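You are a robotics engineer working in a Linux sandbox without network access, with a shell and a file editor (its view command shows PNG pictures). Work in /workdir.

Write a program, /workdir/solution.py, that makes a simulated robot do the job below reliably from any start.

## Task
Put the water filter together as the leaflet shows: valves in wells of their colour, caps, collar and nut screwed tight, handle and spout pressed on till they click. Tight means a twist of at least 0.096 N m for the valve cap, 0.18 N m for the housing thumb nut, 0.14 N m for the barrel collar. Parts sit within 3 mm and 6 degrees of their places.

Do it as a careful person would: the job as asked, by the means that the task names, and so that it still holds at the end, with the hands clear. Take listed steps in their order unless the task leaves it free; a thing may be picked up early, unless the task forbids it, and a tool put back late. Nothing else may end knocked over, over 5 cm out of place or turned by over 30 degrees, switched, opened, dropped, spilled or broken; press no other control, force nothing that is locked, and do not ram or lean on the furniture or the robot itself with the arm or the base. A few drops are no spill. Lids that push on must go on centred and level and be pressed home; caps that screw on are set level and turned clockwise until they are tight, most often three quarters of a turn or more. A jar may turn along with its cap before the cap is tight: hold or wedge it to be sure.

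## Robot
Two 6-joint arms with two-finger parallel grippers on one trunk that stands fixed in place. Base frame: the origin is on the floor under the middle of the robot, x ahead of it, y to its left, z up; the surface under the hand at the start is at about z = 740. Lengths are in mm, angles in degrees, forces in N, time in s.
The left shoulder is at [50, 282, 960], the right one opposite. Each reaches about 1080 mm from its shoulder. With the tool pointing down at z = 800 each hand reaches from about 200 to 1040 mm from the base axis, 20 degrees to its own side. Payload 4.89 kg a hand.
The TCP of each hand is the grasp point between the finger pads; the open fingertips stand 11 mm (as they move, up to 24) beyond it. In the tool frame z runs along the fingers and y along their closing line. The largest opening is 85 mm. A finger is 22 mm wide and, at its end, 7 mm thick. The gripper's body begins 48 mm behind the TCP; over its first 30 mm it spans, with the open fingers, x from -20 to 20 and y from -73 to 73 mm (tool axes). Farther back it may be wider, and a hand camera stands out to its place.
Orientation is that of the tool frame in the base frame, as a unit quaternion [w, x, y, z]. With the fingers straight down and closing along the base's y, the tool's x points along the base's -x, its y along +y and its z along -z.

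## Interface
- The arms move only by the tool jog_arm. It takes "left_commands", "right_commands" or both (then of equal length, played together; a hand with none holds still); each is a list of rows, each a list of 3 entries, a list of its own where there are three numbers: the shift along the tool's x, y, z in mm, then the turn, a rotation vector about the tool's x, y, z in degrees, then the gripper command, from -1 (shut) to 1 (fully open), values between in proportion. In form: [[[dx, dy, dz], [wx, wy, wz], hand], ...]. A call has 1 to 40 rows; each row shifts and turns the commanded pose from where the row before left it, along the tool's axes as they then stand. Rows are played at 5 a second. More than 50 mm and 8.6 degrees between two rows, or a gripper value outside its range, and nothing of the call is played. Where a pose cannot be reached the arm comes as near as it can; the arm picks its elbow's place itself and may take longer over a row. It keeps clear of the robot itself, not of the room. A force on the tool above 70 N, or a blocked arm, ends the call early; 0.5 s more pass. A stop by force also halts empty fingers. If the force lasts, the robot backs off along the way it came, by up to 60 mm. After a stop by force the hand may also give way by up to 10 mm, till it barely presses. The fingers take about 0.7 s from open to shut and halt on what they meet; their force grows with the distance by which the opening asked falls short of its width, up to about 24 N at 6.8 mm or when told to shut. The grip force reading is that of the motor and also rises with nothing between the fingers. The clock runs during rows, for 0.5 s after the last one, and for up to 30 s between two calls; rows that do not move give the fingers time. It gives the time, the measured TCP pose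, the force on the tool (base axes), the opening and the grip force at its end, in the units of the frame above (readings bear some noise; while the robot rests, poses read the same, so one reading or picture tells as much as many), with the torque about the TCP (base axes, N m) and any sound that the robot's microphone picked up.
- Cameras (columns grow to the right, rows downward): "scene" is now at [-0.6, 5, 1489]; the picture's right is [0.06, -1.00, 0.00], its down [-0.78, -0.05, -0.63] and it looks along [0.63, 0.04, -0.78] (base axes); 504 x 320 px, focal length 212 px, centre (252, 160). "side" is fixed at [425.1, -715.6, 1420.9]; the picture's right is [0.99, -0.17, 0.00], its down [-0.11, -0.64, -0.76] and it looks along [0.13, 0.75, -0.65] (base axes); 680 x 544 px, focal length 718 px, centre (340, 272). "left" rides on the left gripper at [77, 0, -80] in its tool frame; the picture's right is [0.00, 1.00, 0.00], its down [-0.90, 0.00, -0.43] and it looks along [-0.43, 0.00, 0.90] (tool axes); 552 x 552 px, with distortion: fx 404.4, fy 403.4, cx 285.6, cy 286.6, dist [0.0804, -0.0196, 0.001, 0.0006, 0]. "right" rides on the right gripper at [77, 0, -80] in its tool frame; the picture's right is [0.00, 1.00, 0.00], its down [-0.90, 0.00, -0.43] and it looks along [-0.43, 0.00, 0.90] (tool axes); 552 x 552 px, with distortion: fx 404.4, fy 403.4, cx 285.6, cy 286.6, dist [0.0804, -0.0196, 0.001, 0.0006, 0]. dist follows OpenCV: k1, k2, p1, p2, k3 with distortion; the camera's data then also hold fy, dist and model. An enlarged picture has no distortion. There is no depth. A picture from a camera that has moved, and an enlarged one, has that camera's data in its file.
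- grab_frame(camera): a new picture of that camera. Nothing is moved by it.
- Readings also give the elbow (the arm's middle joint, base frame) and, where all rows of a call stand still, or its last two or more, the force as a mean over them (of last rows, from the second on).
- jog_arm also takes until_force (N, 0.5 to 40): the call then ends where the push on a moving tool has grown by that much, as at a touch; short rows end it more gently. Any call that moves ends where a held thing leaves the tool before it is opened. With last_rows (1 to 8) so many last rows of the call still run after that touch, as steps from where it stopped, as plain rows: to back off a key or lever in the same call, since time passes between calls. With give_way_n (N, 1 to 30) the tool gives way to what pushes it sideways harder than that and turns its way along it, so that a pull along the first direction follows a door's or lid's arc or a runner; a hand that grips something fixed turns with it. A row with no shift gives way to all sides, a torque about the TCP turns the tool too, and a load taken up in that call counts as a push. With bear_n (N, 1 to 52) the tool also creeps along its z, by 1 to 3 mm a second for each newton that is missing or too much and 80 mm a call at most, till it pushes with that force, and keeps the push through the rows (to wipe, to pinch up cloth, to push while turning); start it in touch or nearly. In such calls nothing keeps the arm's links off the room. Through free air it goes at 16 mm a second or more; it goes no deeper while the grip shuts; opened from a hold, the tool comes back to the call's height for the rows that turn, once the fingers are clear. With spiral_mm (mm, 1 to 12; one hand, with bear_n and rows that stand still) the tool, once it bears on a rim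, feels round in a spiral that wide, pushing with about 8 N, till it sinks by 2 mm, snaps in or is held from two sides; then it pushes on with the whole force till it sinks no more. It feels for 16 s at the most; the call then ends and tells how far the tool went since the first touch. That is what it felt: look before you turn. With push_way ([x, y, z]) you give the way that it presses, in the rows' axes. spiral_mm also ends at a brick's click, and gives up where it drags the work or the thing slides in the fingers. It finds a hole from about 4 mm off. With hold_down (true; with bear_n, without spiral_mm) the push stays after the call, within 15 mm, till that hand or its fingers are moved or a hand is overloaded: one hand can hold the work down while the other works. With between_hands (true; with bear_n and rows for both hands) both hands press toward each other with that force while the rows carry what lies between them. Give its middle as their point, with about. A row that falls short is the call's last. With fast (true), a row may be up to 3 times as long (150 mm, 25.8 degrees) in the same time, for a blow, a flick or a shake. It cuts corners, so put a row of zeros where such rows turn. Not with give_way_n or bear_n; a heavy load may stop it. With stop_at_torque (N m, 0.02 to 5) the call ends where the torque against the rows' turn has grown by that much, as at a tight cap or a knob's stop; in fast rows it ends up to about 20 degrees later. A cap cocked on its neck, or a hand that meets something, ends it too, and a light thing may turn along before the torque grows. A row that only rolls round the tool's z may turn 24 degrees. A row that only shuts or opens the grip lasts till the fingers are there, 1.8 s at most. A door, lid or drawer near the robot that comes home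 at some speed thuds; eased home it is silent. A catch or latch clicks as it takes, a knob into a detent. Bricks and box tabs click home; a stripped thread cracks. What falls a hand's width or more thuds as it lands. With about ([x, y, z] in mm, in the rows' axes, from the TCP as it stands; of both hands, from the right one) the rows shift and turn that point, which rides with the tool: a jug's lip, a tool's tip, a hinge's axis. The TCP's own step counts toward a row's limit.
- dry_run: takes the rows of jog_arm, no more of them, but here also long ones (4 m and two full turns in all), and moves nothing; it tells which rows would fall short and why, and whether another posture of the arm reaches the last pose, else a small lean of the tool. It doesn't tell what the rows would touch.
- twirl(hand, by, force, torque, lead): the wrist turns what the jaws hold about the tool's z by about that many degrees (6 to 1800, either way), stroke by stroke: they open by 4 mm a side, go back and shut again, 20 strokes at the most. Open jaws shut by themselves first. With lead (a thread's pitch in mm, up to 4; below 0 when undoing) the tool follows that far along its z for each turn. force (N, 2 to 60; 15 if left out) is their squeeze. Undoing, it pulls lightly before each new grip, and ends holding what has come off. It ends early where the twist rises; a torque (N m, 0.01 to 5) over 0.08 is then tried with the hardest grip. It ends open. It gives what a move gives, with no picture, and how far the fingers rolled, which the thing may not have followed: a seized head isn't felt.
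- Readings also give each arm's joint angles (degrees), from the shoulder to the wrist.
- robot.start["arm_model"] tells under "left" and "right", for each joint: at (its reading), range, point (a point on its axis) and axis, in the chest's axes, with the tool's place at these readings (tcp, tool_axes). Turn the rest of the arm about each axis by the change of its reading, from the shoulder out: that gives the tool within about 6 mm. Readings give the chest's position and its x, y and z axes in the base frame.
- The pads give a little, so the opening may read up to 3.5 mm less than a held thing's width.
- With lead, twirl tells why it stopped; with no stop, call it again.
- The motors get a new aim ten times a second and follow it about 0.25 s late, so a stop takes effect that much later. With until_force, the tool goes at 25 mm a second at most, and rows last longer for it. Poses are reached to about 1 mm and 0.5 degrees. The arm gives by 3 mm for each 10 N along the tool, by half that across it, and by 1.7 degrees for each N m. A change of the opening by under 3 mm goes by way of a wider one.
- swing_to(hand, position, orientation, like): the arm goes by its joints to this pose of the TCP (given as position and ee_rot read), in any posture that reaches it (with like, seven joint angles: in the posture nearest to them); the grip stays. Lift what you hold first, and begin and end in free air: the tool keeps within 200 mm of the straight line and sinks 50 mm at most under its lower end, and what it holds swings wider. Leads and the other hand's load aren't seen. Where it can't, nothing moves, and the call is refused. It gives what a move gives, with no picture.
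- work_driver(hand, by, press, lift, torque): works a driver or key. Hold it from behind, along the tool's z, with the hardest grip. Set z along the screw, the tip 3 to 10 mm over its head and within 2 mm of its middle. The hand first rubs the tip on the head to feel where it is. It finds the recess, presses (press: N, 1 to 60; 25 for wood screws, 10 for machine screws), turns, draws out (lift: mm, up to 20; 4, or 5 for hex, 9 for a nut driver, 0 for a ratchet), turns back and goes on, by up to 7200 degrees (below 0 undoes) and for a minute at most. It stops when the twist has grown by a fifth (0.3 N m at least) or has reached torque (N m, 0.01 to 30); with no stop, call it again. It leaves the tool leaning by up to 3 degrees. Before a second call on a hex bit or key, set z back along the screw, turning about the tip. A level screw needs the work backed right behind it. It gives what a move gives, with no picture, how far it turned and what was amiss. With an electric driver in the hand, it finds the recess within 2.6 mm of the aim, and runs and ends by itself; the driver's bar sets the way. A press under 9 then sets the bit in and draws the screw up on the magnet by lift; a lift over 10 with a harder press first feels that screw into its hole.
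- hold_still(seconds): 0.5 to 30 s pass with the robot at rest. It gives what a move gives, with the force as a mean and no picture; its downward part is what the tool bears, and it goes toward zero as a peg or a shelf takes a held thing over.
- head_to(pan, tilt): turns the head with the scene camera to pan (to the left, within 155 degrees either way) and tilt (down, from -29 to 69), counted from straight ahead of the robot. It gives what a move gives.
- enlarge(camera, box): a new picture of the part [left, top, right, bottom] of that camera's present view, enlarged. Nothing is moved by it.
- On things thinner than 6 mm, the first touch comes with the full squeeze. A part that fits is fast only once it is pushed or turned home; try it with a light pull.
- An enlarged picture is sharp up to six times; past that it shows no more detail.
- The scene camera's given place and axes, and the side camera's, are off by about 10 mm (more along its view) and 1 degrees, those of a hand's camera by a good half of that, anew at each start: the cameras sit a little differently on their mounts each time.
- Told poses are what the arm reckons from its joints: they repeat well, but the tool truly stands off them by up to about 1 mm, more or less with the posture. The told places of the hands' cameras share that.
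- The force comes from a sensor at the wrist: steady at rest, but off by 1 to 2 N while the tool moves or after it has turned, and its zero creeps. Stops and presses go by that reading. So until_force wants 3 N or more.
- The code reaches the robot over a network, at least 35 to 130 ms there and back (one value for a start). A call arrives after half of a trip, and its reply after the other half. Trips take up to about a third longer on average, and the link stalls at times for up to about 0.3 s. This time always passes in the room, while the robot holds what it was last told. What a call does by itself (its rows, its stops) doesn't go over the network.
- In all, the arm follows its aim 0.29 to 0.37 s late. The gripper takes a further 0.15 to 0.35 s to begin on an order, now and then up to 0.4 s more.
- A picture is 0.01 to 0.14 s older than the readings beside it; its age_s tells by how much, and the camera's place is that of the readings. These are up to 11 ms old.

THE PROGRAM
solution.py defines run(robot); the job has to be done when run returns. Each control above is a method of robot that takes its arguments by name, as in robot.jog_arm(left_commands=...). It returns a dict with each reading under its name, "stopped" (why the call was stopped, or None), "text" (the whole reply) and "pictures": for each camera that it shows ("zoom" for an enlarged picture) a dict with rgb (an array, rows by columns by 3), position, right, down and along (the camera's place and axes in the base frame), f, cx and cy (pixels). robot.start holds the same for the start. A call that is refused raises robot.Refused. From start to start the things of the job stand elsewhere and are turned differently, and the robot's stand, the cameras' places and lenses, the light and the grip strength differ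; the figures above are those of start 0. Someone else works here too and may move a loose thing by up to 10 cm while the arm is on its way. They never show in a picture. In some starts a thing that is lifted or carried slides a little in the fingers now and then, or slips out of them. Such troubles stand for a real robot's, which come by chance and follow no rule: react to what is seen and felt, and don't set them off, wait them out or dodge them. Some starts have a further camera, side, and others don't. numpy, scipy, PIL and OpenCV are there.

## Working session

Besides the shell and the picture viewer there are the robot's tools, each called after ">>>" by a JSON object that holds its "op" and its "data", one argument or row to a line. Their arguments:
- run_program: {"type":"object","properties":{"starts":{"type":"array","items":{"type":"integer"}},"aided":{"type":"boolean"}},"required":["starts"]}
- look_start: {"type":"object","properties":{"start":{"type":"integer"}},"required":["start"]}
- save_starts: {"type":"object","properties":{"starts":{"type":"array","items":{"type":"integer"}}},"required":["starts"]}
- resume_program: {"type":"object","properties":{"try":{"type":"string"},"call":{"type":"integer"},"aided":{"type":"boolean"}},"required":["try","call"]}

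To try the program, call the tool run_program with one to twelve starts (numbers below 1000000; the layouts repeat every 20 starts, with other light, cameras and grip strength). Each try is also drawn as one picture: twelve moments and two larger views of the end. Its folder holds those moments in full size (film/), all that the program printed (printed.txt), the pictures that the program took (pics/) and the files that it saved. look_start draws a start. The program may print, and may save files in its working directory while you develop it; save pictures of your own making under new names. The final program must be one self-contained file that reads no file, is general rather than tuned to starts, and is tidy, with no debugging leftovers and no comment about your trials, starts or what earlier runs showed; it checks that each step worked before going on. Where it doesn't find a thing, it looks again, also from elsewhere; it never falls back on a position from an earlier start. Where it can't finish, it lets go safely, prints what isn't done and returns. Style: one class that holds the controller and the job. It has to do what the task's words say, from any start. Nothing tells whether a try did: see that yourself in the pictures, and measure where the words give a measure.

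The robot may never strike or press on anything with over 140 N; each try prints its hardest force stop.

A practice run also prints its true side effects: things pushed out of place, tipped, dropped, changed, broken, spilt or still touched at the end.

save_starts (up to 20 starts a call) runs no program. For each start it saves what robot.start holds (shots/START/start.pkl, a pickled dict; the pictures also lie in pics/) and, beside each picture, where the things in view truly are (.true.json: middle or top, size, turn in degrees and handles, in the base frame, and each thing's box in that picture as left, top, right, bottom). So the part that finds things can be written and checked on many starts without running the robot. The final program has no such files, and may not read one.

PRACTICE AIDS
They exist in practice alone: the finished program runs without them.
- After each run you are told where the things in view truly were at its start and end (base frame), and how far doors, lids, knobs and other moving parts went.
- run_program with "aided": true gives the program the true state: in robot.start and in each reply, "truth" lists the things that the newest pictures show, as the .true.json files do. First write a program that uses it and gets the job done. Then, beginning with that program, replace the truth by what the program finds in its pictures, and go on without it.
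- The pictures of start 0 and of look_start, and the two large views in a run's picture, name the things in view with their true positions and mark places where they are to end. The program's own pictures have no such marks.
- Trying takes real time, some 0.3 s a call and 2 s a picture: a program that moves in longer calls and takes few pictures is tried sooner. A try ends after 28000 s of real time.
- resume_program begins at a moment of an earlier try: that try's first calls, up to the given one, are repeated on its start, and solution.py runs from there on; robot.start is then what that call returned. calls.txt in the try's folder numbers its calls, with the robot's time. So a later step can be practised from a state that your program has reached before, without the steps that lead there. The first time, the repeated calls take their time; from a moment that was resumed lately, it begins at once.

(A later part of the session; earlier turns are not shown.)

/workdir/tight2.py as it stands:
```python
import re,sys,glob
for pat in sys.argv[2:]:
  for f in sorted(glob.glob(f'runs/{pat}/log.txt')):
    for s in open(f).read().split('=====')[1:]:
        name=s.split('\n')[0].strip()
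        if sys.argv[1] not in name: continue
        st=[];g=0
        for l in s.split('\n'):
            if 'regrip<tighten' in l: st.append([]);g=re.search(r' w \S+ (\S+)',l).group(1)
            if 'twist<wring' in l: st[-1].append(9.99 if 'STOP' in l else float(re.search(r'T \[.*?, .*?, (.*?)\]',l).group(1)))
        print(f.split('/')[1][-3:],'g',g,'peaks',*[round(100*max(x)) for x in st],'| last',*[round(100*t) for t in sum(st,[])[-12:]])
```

```bash
cd /workdir && cat src/d_find.py
```

```text
# ---------------------------------------------------------------- finding things

LOOSE = (3, 3, 3, 4, 4, 4)


def tints(view):
    """Log ratios of red to green and of green to blue, and log brightness."""
    logs = np.log(cv2.GaussianBlur(view.rgb, (0, 0), 0.9) + 8)
    return np.dstack([logs[..., 0] - logs[..., 1], logs[..., 1] - logs[..., 2], logs.max(2)])


def wood_tint(view):
    """The commonest brownish tint of a picture."""
    values = tints(view)[::3, ::3].reshape(-1, 3)
    values = values[values[:, 2] >= np.percentile(values[:, 2], 50)]
    counts, reds, greens = np.histogram2d(values[:, 0], values[:, 1], 24, [(0.03, 0.27), (0.18, 0.46)])
    i, j = np.unravel_index(cv2.blur(counts, (3, 3)).argmax(), counts.shape)
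    off = np.abs(values[:, :2] - (reds[i], greens[j])).max(1)
    return np.median(values[off <= off.min() + 0.04], axis=0)


def colours(view, wood):
    """Masks of the colours that the job's things have, judged against the table's wood."""
    red, green, light = np.moveaxis(tints(view) - wood, 2, 0)
    masks = {
        "wood": (np.abs(red - 0.01) < 0.06) & (np.abs(green - 0.01) < 0.08) & (light > -0.9),
        "red": (red > 0.45) & (green < 0.22),
        "orange": (red > 0.36) & (green > 0.28),
        "yellow": (red < 0.33) & (green > 0.35),
        "teal": (red < -0.5) & (green > -0.42),
        "blue": (red < -0.25) & (green < -0.5),
        "black": (np.abs(red + 0.1) < 0.12) & (green < -0.1) & (light < -0.6),
        "pale": (np.abs(red + 0.1) < 0.08) & (green < -0.09) & (light > -0.45),
    }
    return {name: mask.astype(np.uint8) & view.free for name, mask in masks.items()}


CELL = 3.0
CORNER = np.array([60.0, -810.0])
CELLS = (380, 540)
GROUND = lattice(*(CORNER[i] + CELL * np.arange(CELLS[i]) for i in (0, 1)), [TABLE]).reshape(*CELLS, 3)


def cells(points):
    """Where places lie on a chart of the table, as its pixels."""
    return ((np.asarray(points)[..., :2] - CORNER) / CELL)[..., ::-1]


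def stamp(chart, place, radius, value):
    cv2.circle(chart, cells(place).round().astype(int).tolist(), round(radius / CELL), float(value), -1)


def disc(radius):
    return cv2.getStructuringElement(cv2.MORPH_ELLIPSE, (2 * int(radius / CELL) + 1,) * 2)


def charted(view, mask, height=0.0):
    """A mask on the chart of the table, raised to a height, as it lies in a view."""
    plane = inverse(view.pose) @ frame(GROUND[0, 0] + (0, 0, height), CELL * np.eye(3)[:, [1, 0, 2]])
    lens = np.array([[view.f, 0, view.centre[0]], [0, view.f, view.centre[1]], [0, 0, 1]])
    return cv2.warpPerspective(np.uint8(mask), lens @ plane[:3, [0, 1, 3]], view.free.shape[::-1])


def chart_table(views):
    """What covers the table, its stretch in front of the leaflet, the leaflet's heights and the table's far edge."""
    bare = sum(lookup(view.colours["wood"], project(view, carry(inverse(view.pose), GROUND)), False) for view in views)
    covered = cv2.medianBlur(np.uint8(bare == 0), 5)
    table = 1 - cv2.morphologyEx(cv2.medianBlur(covered, 13), cv2.MORPH_OPEN, np.ones((41, 41), np.uint8))
    near, far = (median_filter(mask.argmax(0), 81) for mask in (table, (table == 0) & (table.cumsum(0) > 20)))
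    rows = np.arange(CELLS[0])[:, None]
    return Bag(covered=covered, usable=np.uint8((rows >= near) & (rows < far)), edge=GROUND[far.max(), 0, 0],
               leaflet=np.float32(np.clip(2 * CELL * (rows - far + 1), 0, 270) * (far > 0)))


def guess_base(chart):
    """The two poses of the base, end for end, that fit the likeliest oblong on the chart."""
    covered, best = chart.covered.astype(np.float32), (-np.inf, None)
    around = lattice(spread(170, CELL), spread(170, CELL), [0])
    for yaw in range(0, 180, 2):
        x, y, _ = np.abs(around @ spin((0, 0, yaw))).T
        inside = (x < 146) & (y < 39)
        border = (x < 161) & (y < 54) & ~inside
        pattern = (inside / inside.sum() - border / border.sum()).reshape(len(spread(170, CELL)), -1)
        _, score, _, (column, row) = cv2.minMaxLoc(cv2.filter2D(covered, -1, pattern))
        if score > best[0]:
            best = score, [upright(*GROUND[row, column], yaw + turn) for turn in (0, 180)]
    return best[1]


def stands(kind, foot):
    """The poses in which a part stands upright at a height over the table."""
    return [upright(0, 0, TABLE + foot, yaw) for yaw in range(0, 360, 10 if kind.shape.tubes else 360)]


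def falls(kind):
    """The poses in which a part may come to rest on the table."""
    tilted = [frame(axes=spin((0, 0, yaw)) @ spin((0, tilt, 0)) @ spin((0, 0, roll)))
              for tilt, roll in kind.lies for yaw in range(0, 360, 8)]
    return stands(kind, 0) + [on_table(kind, pose) for pose in (frame(axes=DOWN), *tilted)]


def seeing(views, kind, pose):
    """The views that have a part's middle in sight."""
    middle = carry(pose, [kind.shape.middle])
    return [view for view in views if lookup(view.free, project(view, carry(inverse(view.pose), middle)), False)[0]]


def refine_part(views, kind, pose, leeway, reach=3.0):
    """Refines a part's pose; one with a tube is tried at several turns, as the gleams on a tube mislead."""
    turns = sorted(spread(15, 2.5), key=abs) if kind.shape.tubes else [0]
    return best_of(refine(views, kind.shape, pose @ upright(0, 0, 0, turn), leeway, reach) for turn in turns)


def judge(views, kind, pose, leeway=LOOSE, reach=5.0, body=None):
    """A part's fit near a pose; its match allows for each view's small error and needs the part's colour."""
    views, body = seeing(views, kind, pose) or views, body or kind.shape
    found = refine(views, body, pose, leeway, reach)
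    masks = [silhouette(view, kind.shape, found.pose) & view.free for view in views]
    tinted = sum((view.colours[kind.colour] & mask).sum() for view, mask in zip(views, masks)) / max(1, np.sum(masks))
    weight = min(1.0, tinted / (0.15 if kind.colour == "pale" else 0.4), found.share / 0.5)
    if weight * found.match > 0.15:
        singles = [refine([view], body, found.pose, (1, 1, 0, 0, 0, 0), 1) for view in views]
        found.match = np.average([each.match if np.linalg.norm(each.x) < 1.5 else found.match for each in singles],
                                 weights=[each.count + 1 for each in singles])
    found.match *= weight
    return found


def patches(view, kind, chart, base):
    """Masks of where a part may show: by its colour over the table, and by being unlike the deck over that."""
    deck, tint = cover(view, base, PLATE[1::2] * (0.99, 0.95, 1)) & view.free, tints(view)
    odd = np.abs(tint - np.median(tint[deck > 0], axis=0)) @ (2, 2, 1) > 0.45 if deck.any() else deck
    coloured = view.colours[kind.colour]
    return coloured & charted(view, chart.usable) & (1 - cover(view, base, PLATE, INLET)), coloured & deck & odd


def guesses(view, mask, kind, poses):
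    """Those of some poses that fit best, shifted onto each patch of a mask."""
    eye, turn, span = view.pose[:3, 3], view.pose[:3, :3], spread(kind.radius + kind.height / 2, 1.5)
    shifts = lattice(span, span, [0])
    _, _, stats, middles = cv2.connectedComponentsWithStats(cv2.medianBlur(mask, 3))
    for area, middle in zip(stats[1:, 4], middles[1:]):
        ray = unit(turn @ np.r_[(middle - view.centre) / view.f, 1])
        tried = []
        for rest in poses:
            centre = carry(rest, kind.shape.middle)
            place = eye + ray * (centre[2] - eye[2]) / ray[2]
            if 0.35 * kind.radius ** 2 < area / scale(view, place) ** 2 * (ray @ turn[:, 2]) ** 3 < 9000:
                axis = np.outer(spread(kind.shape.middle[2], 5), rest[:3, 2])
                miss = np.linalg.norm(np.cross(shifts, ray)[:, None] + np.cross(axis, ray), axis=2).min(1)
                tried.append(slide([view], kind.shape, frame(place - centre) @ rest, shifts[miss < kind.radius + 4]))
        yield from (each.pose for each in ranked(tried)[:1 + len(tried) // 30])


def find_standing(views, kind, chart, base):
    """Fits of a kind of part, standing as it is laid out, to the patches of its colour."""
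    fits = []
    for view in views:
        for pose in guesses(view, view.colours[kind.colour], kind, stands(kind, kind.foot)):
            x, y, _ = np.abs(carry(inverse(base), pose[:3, 3]))
            known = any(np.allclose(pose, other.pose, atol=np.array([0.2, 0.2, 0.2, 2.5])) for other in fits)
            if not known and lookup(chart.usable, cells([pose[:3, 3]]), False)[0] and (x > 146 or y > 40):
                fits.append(judge(views, kind, pose, (3, 3, 0, 0, 0, 5)))
    return fits


def find_strayed(views, kind, chart, base):
    """Fits of a kind of part that stands or lies on the table or on something low, the best first."""
    fits = []
    for view in views:
        for mask in patches(view, kind, chart, base):
            for pose in guesses(view, mask, kind, falls(kind)):
                sight = view.pose[:3, 3] - carry(pose, kind.shape.middle)
                fits += [judge(views, kind, frame(sight * lift / sight[2]) @ pose) for lift in (0, DECK / 2, DECK)]
    return ranked(fits)


def meeting_place(views, kind, chart, base, near):
    """The place near a given one where the views agree best on a lump of a part's colour."""
    places = near + lattice(*[spread(45, 3)] * 3)
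    places = places[places[:, 2] > TABLE]
    votes = sum(lookup(cv2.GaussianBlur(np.float32(sum(patches(view, kind, chart, base))), (0, 0),
                                        0.5 * kind.radius * scale(view, near)),
                       project(view, carry(inverse(view.pose), places))) for view in views)
    return places[votes.argmax()]


def find_propped(views, kind, place):
    """The best fit of a part that leans any way, with its thick end near a place."""
    body, shifts = shape(*kind.shape.lathes), lattice(*[spread(8, 2)] * 3)
    thick = frame((0, 0, -np.mean([z for r, z in body.lathes[0][1] if r > 0.9 * kind.radius])))
    tried = [slide(views, body, frame(place, spin((0, 0, aim)) @ spin((0, tilt, 0))) @ thick, shifts)
             for tilt in range(0, 91 if kind.even else 181, 15)
             for aim in np.linspace(0, 360, 1 + int(25 * np.sin(np.radians(tilt))), endpoint=False)]
    fits = []
    for each in ranked(tried)[:10]:
        pose = refine(views, body, each.pose, LOOSE).pose
        rolled = [slide(views, kind.shape, pose @ roll, np.zeros((1, 3)), 2) for roll in stands(kind, -TABLE)]
        fits.append(judge(views, kind, best_of(rolled).pose))
    return best_of(fits)


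def right_way_round(views, kind, found):
    """A fit or the same end for end, whichever explains more edges; of an even part, the more upright one."""
    fits = [judge(views, kind, pose) for pose in (found.pose, end_for_end(kind, found.pose))]
    return max(fits, key=lambda each: -tilt_of(each.pose) if kind.even else each.count * (each.match - 0.3))


def settled(kind, pose):
    """A measured pose, set plumb and onto the table or the deck where it nearly is so."""
    middle, axis = carry(pose, kind.shape.middle), pose[:3, 2]
    if abs(axis[2]) > np.cos(np.radians(4)):
        pose = frame(middle, spin(np.degrees(np.cross(axis, (0, 0, axis[2]))))) @ frame(-middle) @ pose
    miss = min((TABLE + floor - extent(kind, pose)[0] for floor in (0, DECK)), key=abs)
    return raised(pose, miss * (abs(miss) < 2.5))
```

>>> {"op": "run_program", "data": {
  "starts": [231,232,233,234,235,236,237,238,1240,5243,77245,340247]
}}

```text
start 231: the program ran to its end; ended at 1198 s after 768 calls; force stops 0; side effects: none; picture: runs/036_start231/film.png
truly, at the start (base frame, mm): filter base middle [702.0, 62.0, 801.0], turned 120.0 degrees; red valve middle [740.0, 397.0, 751.0], turned 154.0 degrees; blue valve middle [691.0, -126.0, 751.0], turned -162.0 degrees; seal middle [525.0, -79.0, 760.0], turned -109.0 degrees; seal middle [502.0, -145.0, 760.0], turned -109.0 degrees; carbon core middle [777.0, -264.0, 775.0], turned 0.0 degrees; ceramic element middle [675.0, -323.0, 775.0], turned 7.0 degrees; filter housing middle [651.0, -204.0, 782.0], turned 18.0 degrees; piston middle [656.0, 290.0, 806.0], turned -81.0 degrees; valve cap middle [535.0, 139.0, 753.0], turned 97.0 degrees; valve cap middle [501.0, 208.0, 753.0], turned 60.0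 degrees; housing thumb nut middle [728.0, -220.0, 747.0], turned -26.0 degrees; barrel collar middle [743.0, 285.0, 748.0], turned -6.0 degrees; pump handle middle [460.0, 143.0, 756.0], turned 29.0 degrees; spout middle [560.0, 351.0, 771.0], turned 57.0 degrees; piston stand middle [656.0, 290.0, 752.0], turned -81.0 degrees
truly, at the end (base frame, mm): filter base middle [701.0, 62.0, 801.0], turned 119.0 degrees; red valve middle [757.0, -37.0, 777.0], turned -107.0 degrees; blue valve middle [698.0, 69.0, 777.0], turned 147.0 degrees; seal middle [666.0, 124.0, 768.0], turned -50.0 degrees; seal middle [667.0, 124.0, 843.0], turned -124.0 degrees; carbon core middle [666.0, 124.0, 806.0], turned -22.0 degrees; ceramic element middle [666.0, 124.0, 806.0], turned -31.0 degrees; filter housing middle [667.0, 124.0, 808.0], turned -47.0 degrees; piston middle [727.0, 15.0, 822.0], turned -101.0 degrees; valve cap middle [698.0, 68.0, 780.0], turned 96.0 degrees; valve cap middle [757.0, -36.0, 780.0], turned 180.0 degrees; housing thumb nut middle [666.0, 124.0, 857.0], turned -148.0 degrees; barrel collar middle [727.0, 16.0, 840.0], turned -33.0 degrees; pump handle middle [727.0, 15.0, 881.0], turned 30.0 degrees; spout middle [629.0, 190.0, 801.0], turned 120.0 degrees
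done 14 1197.5

start 232: the program ran to its end; ended at 1133 s after 715 calls; force stops 0; side effects: none; picture: runs/036_start232/film.png
truly, at the start (base frame, mm): filter base middle [530.0, 37.0, 801.0], turned -92.0 degrees; red valve middle [629.0, -58.0, 751.0], turned 174.0 degrees; blue valve middle [381.0, 128.0, 751.0], turned 53.0 degrees; seal middle [432.0, -87.0, 760.0], turned -97.0 degrees; seal middle [423.0, -156.0, 760.0], turned -97.0 degrees; carbon core middle [639.0, 150.0, 775.0], turned -24.0 degrees; ceramic element middle [588.0, -158.0, 775.0], turned -97.0 degrees; filter housing middle [715.0, 145.0, 782.0], turned -149.0 degrees; piston middle [720.0, 230.0, 806.0], turned -92.0 degrees; valve cap middle [542.0, 319.0, 753.0], turned 141.0 degrees; valve cap middle [519.0, 458.0, 753.0], turned -40.0 degrees; housing thumb nut middle [442.0, -261.0, 747.0], turned 149.0 degrees; barrel collar middle [726.0, 353.0, 748.0], turned -151.0 degrees; pump handle middle [417.0, 467.0, 756.0], turned 179.0 degrees; spout middle [348.0, -98.0, 771.0], turned 179.0 degrees; piston stand middle [720.0, 230.0, 752.0], turned -92.0 degrees
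truly, at the end (base frame, mm): filter base middle [529.0, 38.0, 801.0], turned -92.0 degrees; red valve middle [533.0, 151.0, 777.0], turned 102.0 degrees; blue valve middle [528.0, 31.0, 777.0], turned -159.0 degrees; seal middle [527.0, -34.0, 843.0], turned -112.0 degrees; seal middle [527.0, -33.0, 768.0], turned -102.0 degrees; carbon core middle [526.0, -33.0, 806.0], turned 33.0 degrees; ceramic element middle [527.0, -33.0, 806.0], turned -75.0 degrees; filter housing middle [527.0, -34.0, 808.0], turned -94.0 degrees; piston middle [531.0, 90.0, 822.0], turned -48.0 degrees; valve cap middle [533.0, 151.0, 780.0], turned 89.0 degrees; valve cap middle [529.0, 31.0, 780.0], turned 68.0 degrees; housing thumb nut middle [527.0, -33.0, 857.0], turned 104.0 degrees; barrel collar middle [531.0, 91.0, 840.0], turned -114.0 degrees; pump handle middle [531.0, 90.0, 881.0], turned 156.0 degrees; spout middle [524.0, -110.0, 801.0], turned -92.0 degrees
done 14 1133.0

start 233: the program ran to its end; ended at 1235 s after 715 calls; force stops 0; side effects: none; picture: runs/036_start233/film.png
truly, at the start (base frame, mm): filter base middle [487.0, -108.0, 801.0], turned -99.0 degrees; red valve middle [513.0, 88.0, 751.0], turned 164.0 degrees; blue valve middle [606.0, -18.0, 751.0], turned -80.0 degrees; seal middle [346.0, -186.0, 760.0], turned -101.0 degrees; seal middle [332.0, -255.0, 760.0], turned -101.0 degrees; carbon core middle [524.0, -302.0, 775.0], turned -103.0 degrees; ceramic element middle [600.0, -279.0, 775.0], turned -150.0 degrees; filter housing middle [445.0, -360.0, 782.0], turned 153.0 degrees; piston middle [611.0, 156.0, 806.0], turned -101.0 degrees; valve cap middle [651.0, -7.0, 753.0], turned -8.0 degrees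; valve cap middle [340.0, 223.0, 753.0], turned 64.0 degrees; housing thumb nut middle [585.0, -422.0, 747.0], turned 99.0 degrees; barrel collar middle [439.0, 144.0, 748.0], turned 179.0 degrees; pump handle middle [332.0, -6.0, 756.0], turned 109.0 degrees; spout middle [308.0, 72.0, 771.0], turned 22.0 degrees; piston stand middle [611.0, 156.0, 752.0], turned -101.0 degrees
truly, at the end (base frame, mm): filter base middle [485.0, -108.0, 801.0], turned -99.0 degrees; red valve middle [503.0, 3.0, 777.0], turned 174.0 degrees; blue valve middle [485.0, -115.0, 777.0], turned 30.0 degrees; seal middle [474.0, -178.0, 768.0], turned -99.0 degrees; seal middle [475.0, -178.0, 843.0], turned -97.0 degrees; carbon core middle [474.0, -177.0, 806.0], turned -55.0 degrees; ceramic element middle [475.0, -178.0, 806.0], turned -125.0 degrees; filter housing middle [474.0, -177.0, 808.0], turned 169.0 degrees; piston middle [493.0, -55.0, 822.0], turned -82.0 degrees; valve cap middle [503.0, 4.0, 780.0], turned -103.0 degrees; valve cap middle [484.0, -115.0, 780.0], turned 115.0 degrees; housing thumb nut middle [474.0, -178.0, 857.0], turned 48.0 degrees; barrel collar middle [494.0, -55.0, 840.0], turned -121.0 degrees; pump handle middle [493.0, -55.0, 881.0], turned 89.0 degrees; spout middle [462.0, -254.0, 801.0], turned -99.0 degrees; seal rest middle [339.0, -221.0, 753.0], turned -101.0 degrees
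piston: the piston could not be made out in the fingers
piston: the piston is no longer where it was
done 14 1235.1

start 234: the program ran to its end; ended at 1271 s after 804 calls; force stops 0; side effects: none; picture: runs/036_start234/film.png
truly, at the start (base frame, mm): filter base middle [521.0, -88.0, 801.0], turned 115.0 degrees; red valve middle [434.0, 218.0, 751.0], turned 87.0 degrees; blue valve middle [354.0, 151.0, 751.0], turned 55.0 degrees; seal middle [375.0, -184.0, 760.0], turned -95.0 degrees; seal middle [369.0, -254.0, 760.0], turned -95.0 degrees; carbon core middle [311.0, -92.0, 775.0], turned 168.0 degrees; ceramic element middle [549.0, -321.0, 775.0], turned 175.0 degrees; filter housing middle [462.0, -355.0, 782.0], turned -69.0 degrees; piston middle [561.0, 150.0, 806.0], turned -113.0 degrees; valve cap middle [511.0, 350.0, 753.0], turned -25.0 degrees; valve cap middle [677.0, 116.0, 753.0], turned -118.0 degrees; housing thumb nut middle [390.0, -366.0, 747.0], turned 11.0 degrees; barrel collar middle [627.0, 249.0, 748.0], turned 24.0 degrees; pump handle middle [466.0, 131.0, 756.0], turned 71.0 degrees; spout middle [306.0, 181.0, 771.0], turned -74.0 degrees; leaflet middle [752.0, -143.0, 873.0], turned -88.0 degrees
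truly, at the end (base frame, mm): filter base middle [520.0, -88.0, 801.0], turned 114.0 degrees; red valve middle [567.0, -191.0, 777.0], turned -169.0 degrees; blue valve middle [517.0, -81.0, 777.0], turned 39.0 degrees; seal middle [491.0, -24.0, 768.0], turned -176.0 degrees; seal middle [491.0, -24.0, 843.0], turned -166.0 degrees; carbon core middle [491.0, -23.0, 806.0], turned 111.0 degrees; ceramic element middle [491.0, -23.0, 806.0], turned 131.0 degrees; filter housing middle [492.0, -23.0, 808.0], turned -120.0 degrees; piston middle [542.0, -136.0, 822.0], turned -130.0 degrees; valve cap middle [517.0, -82.0, 780.0], turned -61.0 degrees; valve cap middle [567.0, -191.0, 780.0], turned 47.0 degrees; housing thumb nut middle [491.0, -23.0, 857.0], turned -98.0 degrees; barrel collar middle [542.0, -136.0, 840.0], turned -2.0 degrees; pump handle middle [542.0, -136.0, 881.0], turned 5.0 degrees; spout middle [460.0, 47.0, 801.0], turned 114.0 degrees; seal rest middle [372.0, -219.0, 753.0], turned -95.0 degrees
housing thumb nut: the housing thumb nut is no longer where it was
done 14 1271.4

start 235: the program ran to its end; ended at 1100 s after 663 calls; force stops 0; side effects: none; picture: runs/036_start235/film.png
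truly, at the start (base frame, mm): filter base middle [607.0, -25.0, 801.0], turned -90.0 degrees; red valve middle [414.0, 83.0, 751.0], turned 125.0 degrees; blue valve middle [490.0, -54.0, 751.0], turned 56.0 degrees; seal middle [466.0, -111.0, 760.0], turned -88.0 degrees; seal middle [469.0, -181.0, 760.0], turned -88.0 degrees; carbon core middle [598.0, 165.0, 775.0], turned -33.0 degrees; ceramic element middle [700.0, -100.0, 775.0], turned -96.0 degrees; filter housing middle [552.0, -250.0, 782.0], turned -76.0 degrees; piston middle [667.0, 218.0, 806.0], turned -73.0 degrees; valve cap middle [703.0, 67.0, 753.0], turned 129.0 degrees; valve cap middle [467.0, 227.0, 753.0], turned -151.0 degrees; housing thumb nut middle [659.0, -236.0, 747.0], turned 100.0 degrees; barrel collar middle [490.0, 162.0, 748.0], turned -171.0 degrees; pump handle middle [485.0, 82.0, 756.0], turned -179.0 degrees; spout middle [415.0, -294.0, 771.0], turned -7.0 degrees; piston stand middle [667.0, 218.0, 752.0], turned -73.0 degrees
truly, at the end (base frame, mm): filter base middle [607.0, -25.0, 801.0], turned -91.0 degrees; red valve middle [610.0, 88.0, 777.0], turned 102.0 degrees; blue valve middle [607.0, -32.0, 777.0], turned 105.0 degrees; seal middle [606.0, -96.0, 768.0], turned -102.0 degrees; seal middle [605.0, -96.0, 843.0], turned -83.0 degrees; carbon core middle [605.0, -96.0, 806.0], turned 25.0 degrees; ceramic element middle [606.0, -96.0, 806.0], turned -78.0 degrees; filter housing middle [605.0, -96.0, 808.0], turned -61.0 degrees; piston middle [608.0, 28.0, 822.0], turned -14.0 degrees; valve cap middle [610.0, 88.0, 780.0], turned 96.0 degrees; valve cap middle [607.0, -32.0, 780.0], turned 3.0 degrees; housing thumb nut middle [605.0, -96.0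, 857.0], turned 69.0 degrees; barrel collar middle [608.0, 28.0, 840.0], turned -74.0 degrees; pump handle middle [608.0, 28.0, 881.0], turned -79.0 degrees; spout middle [603.0, -172.0, 801.0], turned -92.0 degrees
ceramic element: the ceramic element is no longer where it was
done 14 1099.5

start 236: the program ran to its end; ended at 1098 s after 642 calls; force stops 0; side effects: none; picture: runs/036_start236/film.png
truly, at the start (base frame, mm): filter base middle [509.0, 89.0, 801.0], turned -91.0 degrees; red valve middle [355.0, 398.0, 751.0], turned 67.0 degrees; blue valve middle [300.0, -107.0, 751.0], turned -37.0 degrees; seal middle [393.0, 14.0, 760.0], turned -74.0 degrees; seal middle [411.0, -54.0, 760.0], turned -74.0 degrees; carbon core middle [583.0, -68.0, 775.0], turned 142.0 degrees; ceramic element middle [374.0, -171.0, 775.0], turned 15.0 degrees; filter housing middle [265.0, -47.0, 782.0], turned -107.0 degrees; piston middle [621.0, 359.0, 806.0], turned -73.0 degrees; valve cap middle [488.0, 440.0, 753.0], turned 99.0 degrees; valve cap middle [413.0, 300.0, 753.0], turned 48.0 degrees; housing thumb nut middle [303.0, 65.0, 747.0], turned 1.0 degrees; barrel collar middle [413.0, 506.0, 748.0], turned -76.0 degrees; pump handle middle [351.0, 286.0, 756.0], turned -90.0 degrees; spout middle [541.0, 301.0, 771.0], turned 14.0 degrees; seal rest middle [402.0, -20.0, 753.0], turned -74.0 degrees
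truly, at the end (base frame, mm): filter base middle [508.0, 89.0, 801.0], turned -92.0 degrees; red valve middle [511.0, 203.0, 777.0], turned -4.0 degrees; blue valve middle [508.0, 82.0, 777.0], turned 139.0 degrees; seal middle [506.0, 18.0, 843.0], turned -23.0 degrees; seal middle [506.0, 18.0, 768.0], turned 9.0 degrees; carbon core middle [505.0, 18.0, 806.0], turned -179.0 degrees; ceramic element middle [505.0, 18.0, 806.0], turned 25.0 degrees; filter housing middle [506.0, 18.0, 808.0], turned -45.0 degrees; piston middle [510.0, 142.0, 822.0], turned -35.0 degrees; valve cap middle [508.0, 82.0, 780.0], turned -152.0 degrees; valve cap middle [511.0, 202.0, 780.0], turned -5.0 degrees; housing thumb nut middle [506.0, 18.0, 857.0], turned -11.0 degrees; barrel collar middle [510.0, 142.0, 840.0], turned -68.0 degrees; pump handle middle [510.0, 142.0, 881.0], turned -42.0 degrees; spout middle [504.0, -58.0, 801.0], turned -92.0 degrees; piston stand middle [621.0, 359.0, 752.0], turned -73.0 degrees
done 14 1097.8

start 237: the program ran to its end; ended at 1431 s after 903 calls; force stops 0; side effects: none; picture: runs/036_start237/film.png
truly, at the start (base frame, mm): filter base middle [585.0, -8.0, 801.0], turned -92.0 degrees; red valve middle [699.0, 345.0, 751.0], turned 163.0 degrees; blue valve middle [442.0, 79.0, 751.0], turned -108.0 degrees; seal middle [486.0, -142.0, 760.0], turned -88.0 degrees; seal middle [489.0, -212.0, 760.0], turned -88.0 degrees; carbon core middle [405.0, -257.0, 775.0], turned 95.0 degrees; ceramic element middle [675.0, -27.0, 775.0], turned 91.0 degrees; filter housing middle [609.0, -226.0, 782.0], turned 44.0 degrees; piston middle [759.0, 205.0, 806.0], turned -87.0 degrees; valve cap middle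 [629.0, 299.0, 753.0], turned -55.0 degrees; valve cap middle [674.0, 166.0, 753.0], turned 98.0 degrees; housing thumb nut middle [626.0, -312.0, 747.0], turned 14.0 degrees; barrel collar middle [552.0, 234.0, 748.0], turned -155.0 degrees; pump handle middle [465.0, 167.0, 756.0], turned -70.0 degrees; spout middle [725.0, -201.0, 771.0], turned 132.0 degrees; seal rest middle [487.0, -177.0, 753.0], turned -88.0 degrees
truly, at the end (base frame, mm): filter base middle [579.0, 1.0, 801.0], turned -90.0 degrees; red valve middle [579.0, 114.0, 777.0], turned 42.0 degrees; blue valve middle [579.0, -6.0, 777.0], turned -18.0 degrees; seal middle [579.0, -70.0, 768.0], turned 172.0 degrees; seal middle [579.0, -70.0, 843.0], turned -179.0 degrees; carbon core middle [578.0, -70.0, 806.0], turned 46.0 degrees; ceramic element middle [578.0, -70.0, 806.0], turned 6.0 degrees; filter housing middle [578.0, -70.0, 808.0], turned -47.0 degrees; piston middle [579.0, 53.0, 822.0], turned -127.0 degrees; valve cap middle [579.0, 114.0, 780.0], turned -105.0 degrees; valve cap middle [579.0, -6.0, 780.0], turned -122.0 degrees; housing thumb nut middle [579.0, -70.0, 857.0], turned -117.0 degrees; barrel collar middle [579.0, 54.0, 840.0], turned 166.0 degrees; pump handle middle [579.0, 53.0, 881.0], turned -100.0 degrees; spout middle [579.0, -147.0, 801.0], turned -90.0 degrees
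red valve: the red valve does not go onto the red well
red valve: the red well is not where it was
done 14 1430.5

start 238: the program ran to its end; ended at 1398 s after 777 calls; force stops 0; side effects: none; picture: runs/036_start238/film.png
truly, at the start (base frame, mm): filter base middle [572.0, 10.0, 801.0], turned -88.0 degrees; red valve middle [343.0, 294.0, 751.0], turned 30.0 degrees; blue valve middle [650.0, 109.0, 751.0], turned -132.0 degrees; seal middle [408.0, -136.0, 760.0], turned -83.0 degrees; seal middle [416.0, -205.0, 760.0], turned -83.0 degrees; carbon core middle [484.0, -72.0, 775.0], turned -3.0 degrees; ceramic element middle [665.0, -135.0, 775.0], turned 77.0 degrees; filter housing middle [521.0, -290.0, 782.0], turned 37.0 degrees; piston middle [670.0, 187.0, 806.0], turned -74.0 degrees; valve cap middle [448.0, 142.0, 753.0], turned -10.0 degrees; valve cap middle [620.0, 265.0, 753.0], turned 82.0 degrees; housing thumb nut middle [606.0, -344.0, 747.0], turned 105.0 degrees; barrel collar middle [539.0, 237.0, 748.0], turned -76.0 degrees; pump handle middle [708.0, 0.0, 756.0], turned -127.0 degrees; spout middle [351.0, -43.0, 771.0], turned 139.0 degrees; piston stand middle [670.0, 187.0, 752.0], turned -74.0 degrees
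truly, at the end (base frame, mm): filter base middle [571.0, 8.0, 801.0], turned -89.0 degrees; red valve middle [569.0, 121.0, 777.0], turned -19.0 degrees; blue valve middle [571.0, 2.0, 777.0], turned -20.0 degrees; seal middle [573.0, -63.0, 768.0], turned 169.0 degrees; seal middle [573.0, -62.0, 843.0], turned -179.0 degrees; carbon core middle [572.0, -63.0, 806.0], turned -72.0 degrees; ceramic element middle [573.0, -62.0, 806.0], turned 2.0 degrees; filter housing middle [573.0, -63.0, 808.0], turned -48.0 degrees; piston middle [570.0, 61.0, 822.0], turned -112.0 degrees; valve cap middle [571.0, 1.0, 780.0], turned 142.0 degrees; valve cap middle [569.0, 121.0, 780.0], turned 33.0 degrees; housing thumb nut middle [573.0, -63.0, 857.0], turned -38.0 degrees; barrel collar middle [570.0, 61.0, 840.0], turned -114.0 degrees; pump handle middle [570.0, 61.0, 881.0], turned -155.0 degrees; spout middle [575.0, -139.0, 801.0], turned -88.0 degrees
spout: the spout slipped out of the fingers
spout: the right hand did not get to its place (out of reach)
spout: the spout is no longer where it was
done 14 1398.2

start 1240: the program ran to its end; ended at 1030 s after 652 calls; force stops 0; side effects: none; picture: runs/036_start1240/film.png
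truly, at the start (base frame, mm): filter base middle [616.0, -50.0, 801.0], turned -89.0 degrees; red valve middle [523.0, 103.0, 751.0], turned -133.0 degrees; blue valve middle [749.0, -7.0, 751.0], turned -108.0 degrees; seal middle [507.0, -141.0, 760.0], turned -123.0 degrees; seal middle [469.0, -200.0, 760.0], turned -123.0 degrees; carbon core middle [743.0, -52.0, 775.0], turned 64.0 degrees; ceramic element middle [713.0, -148.0, 775.0], turned -143.0 degrees; filter housing middle [466.0, -294.0, 782.0], turned -79.0 degrees; piston middle [701.0, 170.0, 806.0], turned -65.0 degrees; valve cap middle [457.0, 319.0, 753.0], turned -60.0 degrees; valve cap middle [518.0, 15.0, 753.0], turned 80.0 degrees; housing thumb nut middle [602.0, -247.0, 747.0], turned -63.0 degrees; barrel collar middle [569.0, 232.0, 748.0], turned -54.0 degrees; pump handle middle [426.0, 93.0, 756.0], turned -54.0 degrees; spout middle [636.0, -321.0, 771.0], turned -77.0 degrees; seal rest middle [488.0, -170.0, 753.0], turned -123.0 degrees
truly, at the end (base frame, mm): filter base middle [615.0, -50.0, 801.0], turned -89.0 degrees; red valve middle [614.0, 63.0, 777.0], turned -162.0 degrees; blue valve middle [616.0, -57.0, 777.0], turned -57.0 degrees; seal middle [616.0, -121.0, 768.0], turned 172.0 degrees; seal middle [617.0, -121.0, 843.0], turned 105.0 degrees; carbon core middle [617.0, -121.0, 806.0], turned -5.0 degrees; ceramic element middle [617.0, -121.0, 806.0], turned 140.0 degrees; filter housing middle [617.0, -120.0, 808.0], turned -163.0 degrees; piston middle [615.0, 3.0, 822.0], turned -104.0 degrees; valve cap middle [614.0, 63.0, 780.0], turned -109.0 degrees; valve cap middle [616.0, -57.0, 780.0], turned -179.0 degrees; housing thumb nut middle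 [617.0, -121.0, 857.0], turned 68.0 degrees; barrel collar middle [615.0, 3.0, 840.0], turned -94.0 degrees; pump handle middle [615.0, 3.0, 881.0], turned -74.0 degrees; spout middle [618.0, -197.0, 801.0], turned -89.0 degrees
done 14 1030.4

start 5243: the program ran to its end; ended at 1161 s after 727 calls; force stops 0; side effects: none; picture: runs/036_start5243/film.png
truly, at the start (base frame, mm): filter base middle [646.0, -6.0, 801.0], turned 76.0 degrees; red valve middle [825.0, -47.0, 751.0], turned 91.0 degrees; blue valve middle [650.0, 179.0, 751.0], turned 78.0 degrees; seal middle [522.0, -89.0, 760.0], turned -90.0 degrees; seal middle [522.0, -159.0, 760.0], turned -90.0 degrees; carbon core middle [476.0, -234.0, 775.0], turned 107.0 degrees; ceramic element middle [615.0, -347.0, 775.0], turned -77.0 degrees; filter housing middle [797.0, -291.0, 782.0], turned 26.0 degrees; piston middle [783.0, 205.0, 806.0], turned -78.0 degrees; valve cap middle [680.0, 327.0, 753.0], turned 75.0 degrees; valve cap middle [875.0, 338.0, 753.0], turned 156.0 degrees; housing thumb nut middle [764.0, -125.0, 747.0], turned 26.0 degrees; barrel collar middle [503.0, 80.0, 748.0], turned 78.0 degrees; pump handle middle [499.0, 316.0, 756.0], turned -34.0 degrees; spout middle [512.0, 201.0, 771.0], turned 170.0 degrees; seal rest middle [522.0, -124.0, 753.0], turned -90.0 degrees
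truly, at the end (base frame, mm): filter base middle [645.0, -6.0, 801.0], turned 75.0 degrees; red valve middle [616.0, -115.0, 777.0], turned -174.0 degrees; blue valve middle [647.0, 1.0, 777.0], turned 104.0 degrees; seal middle [663.0, 63.0, 768.0], turned -6.0 degrees; seal middle [663.0, 62.0, 843.0], turned -48.0 degrees; carbon core middle [662.0, 62.0, 806.0], turned 134.0 degrees; ceramic element middle [662.0, 62.0, 806.0], turned -50.0 degrees; filter housing middle [663.0, 62.0, 808.0], turned 26.0 degrees; piston middle [631.0, -57.0, 822.0], turned -32.0 degrees; valve cap middle [647.0, 1.0, 780.0], turned 11.0 degrees; valve cap middle [617.0, -116.0, 780.0], turned -79.0 degrees; housing thumb nut middle [663.0, 62.0, 857.0], turned -44.0 degrees; barrel collar middle [632.0, -58.0, 840.0], turned 64.0 degrees; pump handle middle [631.0, -57.0, 881.0], turned 2.0 degrees; spout middle [682.0, 137.0, 801.0], turned 74.0 degrees
done 14 1161.0

start 77245: the program ran to its end; ended at 1042 s after 648 calls; force stops 0; side effects: none; picture: runs/036_start77245/film.png
truly, at the start (base frame, mm): filter base middle [444.0, 46.0, 801.0], turned -87.0 degrees; red valve middle [357.0, -200.0, 751.0], turned 3.0 degrees; blue valve middle [244.0, -2.0, 751.0], turned 39.0 degrees; seal middle [319.0, -28.0, 760.0], turned -90.0 degrees; seal middle [319.0, -98.0, 760.0], turned -90.0 degrees; carbon core middle [597.0, 66.0, 775.0], turned -124.0 degrees; ceramic element middle [568.0, -265.0, 775.0], turned -2.0 degrees; filter housing middle [543.0, 149.0, 782.0], turned 145.0 degrees; piston middle [524.0, 323.0, 806.0], turned -60.0 degrees; valve cap middle [606.0, 249.0, 753.0], turned -124.0 degrees; valve cap middle [272.0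, 164.0, 753.0], turned 107.0 degrees; housing thumb nut middle [348.0, 189.0, 747.0], turned -72.0 degrees; barrel collar middle [423.0, 489.0, 748.0], turned -106.0 degrees; pump handle middle [313.0, 266.0, 756.0], turned 156.0 degrees; spout middle [413.0, 272.0, 771.0], turned 151.0 degrees; piston stand middle [524.0, 324.0, 752.0], turned -60.0 degrees
truly, at the end (base frame, mm): filter base middle [444.0, 47.0, 801.0], turned -87.0 degrees; red valve middle [438.0, 160.0, 777.0], turned 6.0 degrees; blue valve middle [444.0, 40.0, 777.0], turned 142.0 degrees; seal middle [447.0, -25.0, 768.0], turned 170.0 degrees; seal middle [447.0, -24.0, 843.0], turned 159.0 degrees; carbon core middle [447.0, -25.0, 806.0], turned -152.0 degrees; ceramic element middle [446.0, -24.0, 806.0], turned -67.0 degrees; filter housing middle [447.0, -24.0, 808.0], turned 85.0 degrees; piston middle [442.0, 99.0, 822.0], turned -108.0 degrees; valve cap middle [439.0, 159.0, 780.0], turned 173.0 degrees; valve cap middle [444.0, 40.0, 780.0], turned -171.0 degrees; housing thumb nut middle [447.0, -24.0, 857.0], turned 162.0 degrees; barrel collar middle [441.0, 99.0, 840.0], turned 178.0 degrees; pump handle middle [442.0, 99.0, 881.0], turned 109.0 degrees; spout middle [451.0, -101.0, 801.0], turned -88.0 degrees; piston stand middle [524.0, 324.0, 752.0], turned -60.0 degrees
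done 14 1041.7

start 340247: the program ran to its end; ended at 1069 s after 638 calls; force stops 0; side effects: none; picture: runs/036_start340247/film.png
truly, at the start (base frame, mm): filter base middle [431.0, 70.0, 801.0], turned -91.0 degrees; red valve middle [257.0, 105.0, 751.0], turned 161.0 degrees; blue valve middle [467.0, 352.0, 751.0], turned -151.0 degrees; seal middle [329.0, -46.0, 760.0], turned -85.0 degrees; seal middle [336.0, -115.0, 760.0], turned -85.0 degrees; carbon core middle [503.0, 195.0, 775.0], turned -23.0 degrees; ceramic element middle [498.0, -166.0, 775.0], turned 161.0 degrees; filter housing middle [578.0, -2.0, 782.0], turned 13.0 degrees; piston middle [505.0, 275.0, 806.0], turned -96.0 degrees; valve cap middle [364.0, 382.0, 753.0], turned -10.0 degrees; valve cap middle [408.0, 269.0, 753.0], turned -110.0 degrees; housing thumb nut middle [250.0, -182.0, 747.0], turned -68.0 degrees; barrel collar middle [315.0, 296.0, 748.0], turned -81.0 degrees; pump handle middle [605.0, 310.0, 756.0], turned 98.0 degrees; spout middle [328.0, 139.0, 771.0], turned 110.0 degrees; leaflet middle [728.0, 2.0, 873.0], turned -89.0 degrees
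truly, at the end (base frame, mm): filter base middle [429.0, 71.0, 801.0], turned -92.0 degrees; red valve middle [433.0, 184.0, 777.0], turned 148.0 degrees; blue valve middle [429.0, 64.0, 777.0], turned -12.0 degrees; seal middle [427.0, 0.0, 768.0], turned 13.0 degrees; seal middle [427.0, 0.0, 843.0], turned -102.0 degrees; carbon core middle [427.0, 0.0, 806.0], turned 63.0 degrees; ceramic element middle [428.0, 0.0, 806.0], turned -179.0 degrees; filter housing middle [427.0, 0.0, 808.0], turned -2.0 degrees; piston middle [431.0, 123.0, 822.0], turned -53.0 degrees; valve cap middle [429.0, 64.0, 780.0], turned 98.0 degrees; valve cap middle [433.0, 184.0, 780.0], turned -162.0 degrees; housing thumb nut middle [427.0, 0.0, 857.0], turned -153.0 degrees; barrel collar middle [431.0, 124.0, 840.0], turned -32.0 degrees; pump handle middle [431.0, 123.0, 881.0], turned 116.0 degrees; spout middle [424.0, -77.0, 801.0], turned -92.0 degrees; piston stand middle [505.0, 275.0, 752.0], turned -96.0 degrees
done 14 1069.1
```

```bash
cd /workdir; python tight2.py nut '036_*' | cut -d'|' -f1; for k in cap collar; do python tight2.py $k '036_*' | cut -d'|' -f1 | sed 's/.*peaks//' | tr '\n' ';'; echo; done; grep -h heard runs/036_*/log.txt | sed 's/.*heard/heard/' | cut -d'|' -f1 | sort | uniq -c
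```

```text
240 g 34.8 peaks 19 43 48 47 51 55 51 50 
231 g 24.1 peaks 13 27 34 38 36 35 40 34 39 38 36 38 36 
232 g 28.3 peaks 20 39 35 42 36 38 37 41 37 39 41 
233 g 36.4 peaks 18 41 52 55 54 57 57 
234 g 27.0 peaks 16 28 40 38 37 37 39 38 41 38 38 39 
235 g 41.8 peaks 17 49 60 57 58 60 63 
236 g 34.7 peaks 22 50 46 46 50 53 50 55 
237 g 21.8 peaks 16 27 22 27 29 25 25 28 30 28 28 28 30 27 30 29 29 30 
238 g 35.8 peaks 16 36 47 48 50 50 51 48 
247 g 39.1 peaks 18 40 56 56 58 60 59 
243 g 26.5 peaks 18 35 38 43 40 39 40 39 41 40 43 
245 g 34.4 peaks 19 47 47 50 47 49 51 52 
 52 ; 27 ; 36 ; 34 ; 28 ; 34 ; 36 ; 20 49 ; 30 ; 26 ; 37 ; 37 ; 48 ; 56 ; 27 ; 28 ; 45 ; 32 ; 36 ; 32 ; 41 ; 41 ; 29 ; 28 ;
 69 ; 48 ; 62 ; 56 ; 57 ; 37 ; 51 ; 46 ; 53 ; 48 ; 50 ; 48 ;
      9 heard: snap
     15 heard: snap 
```

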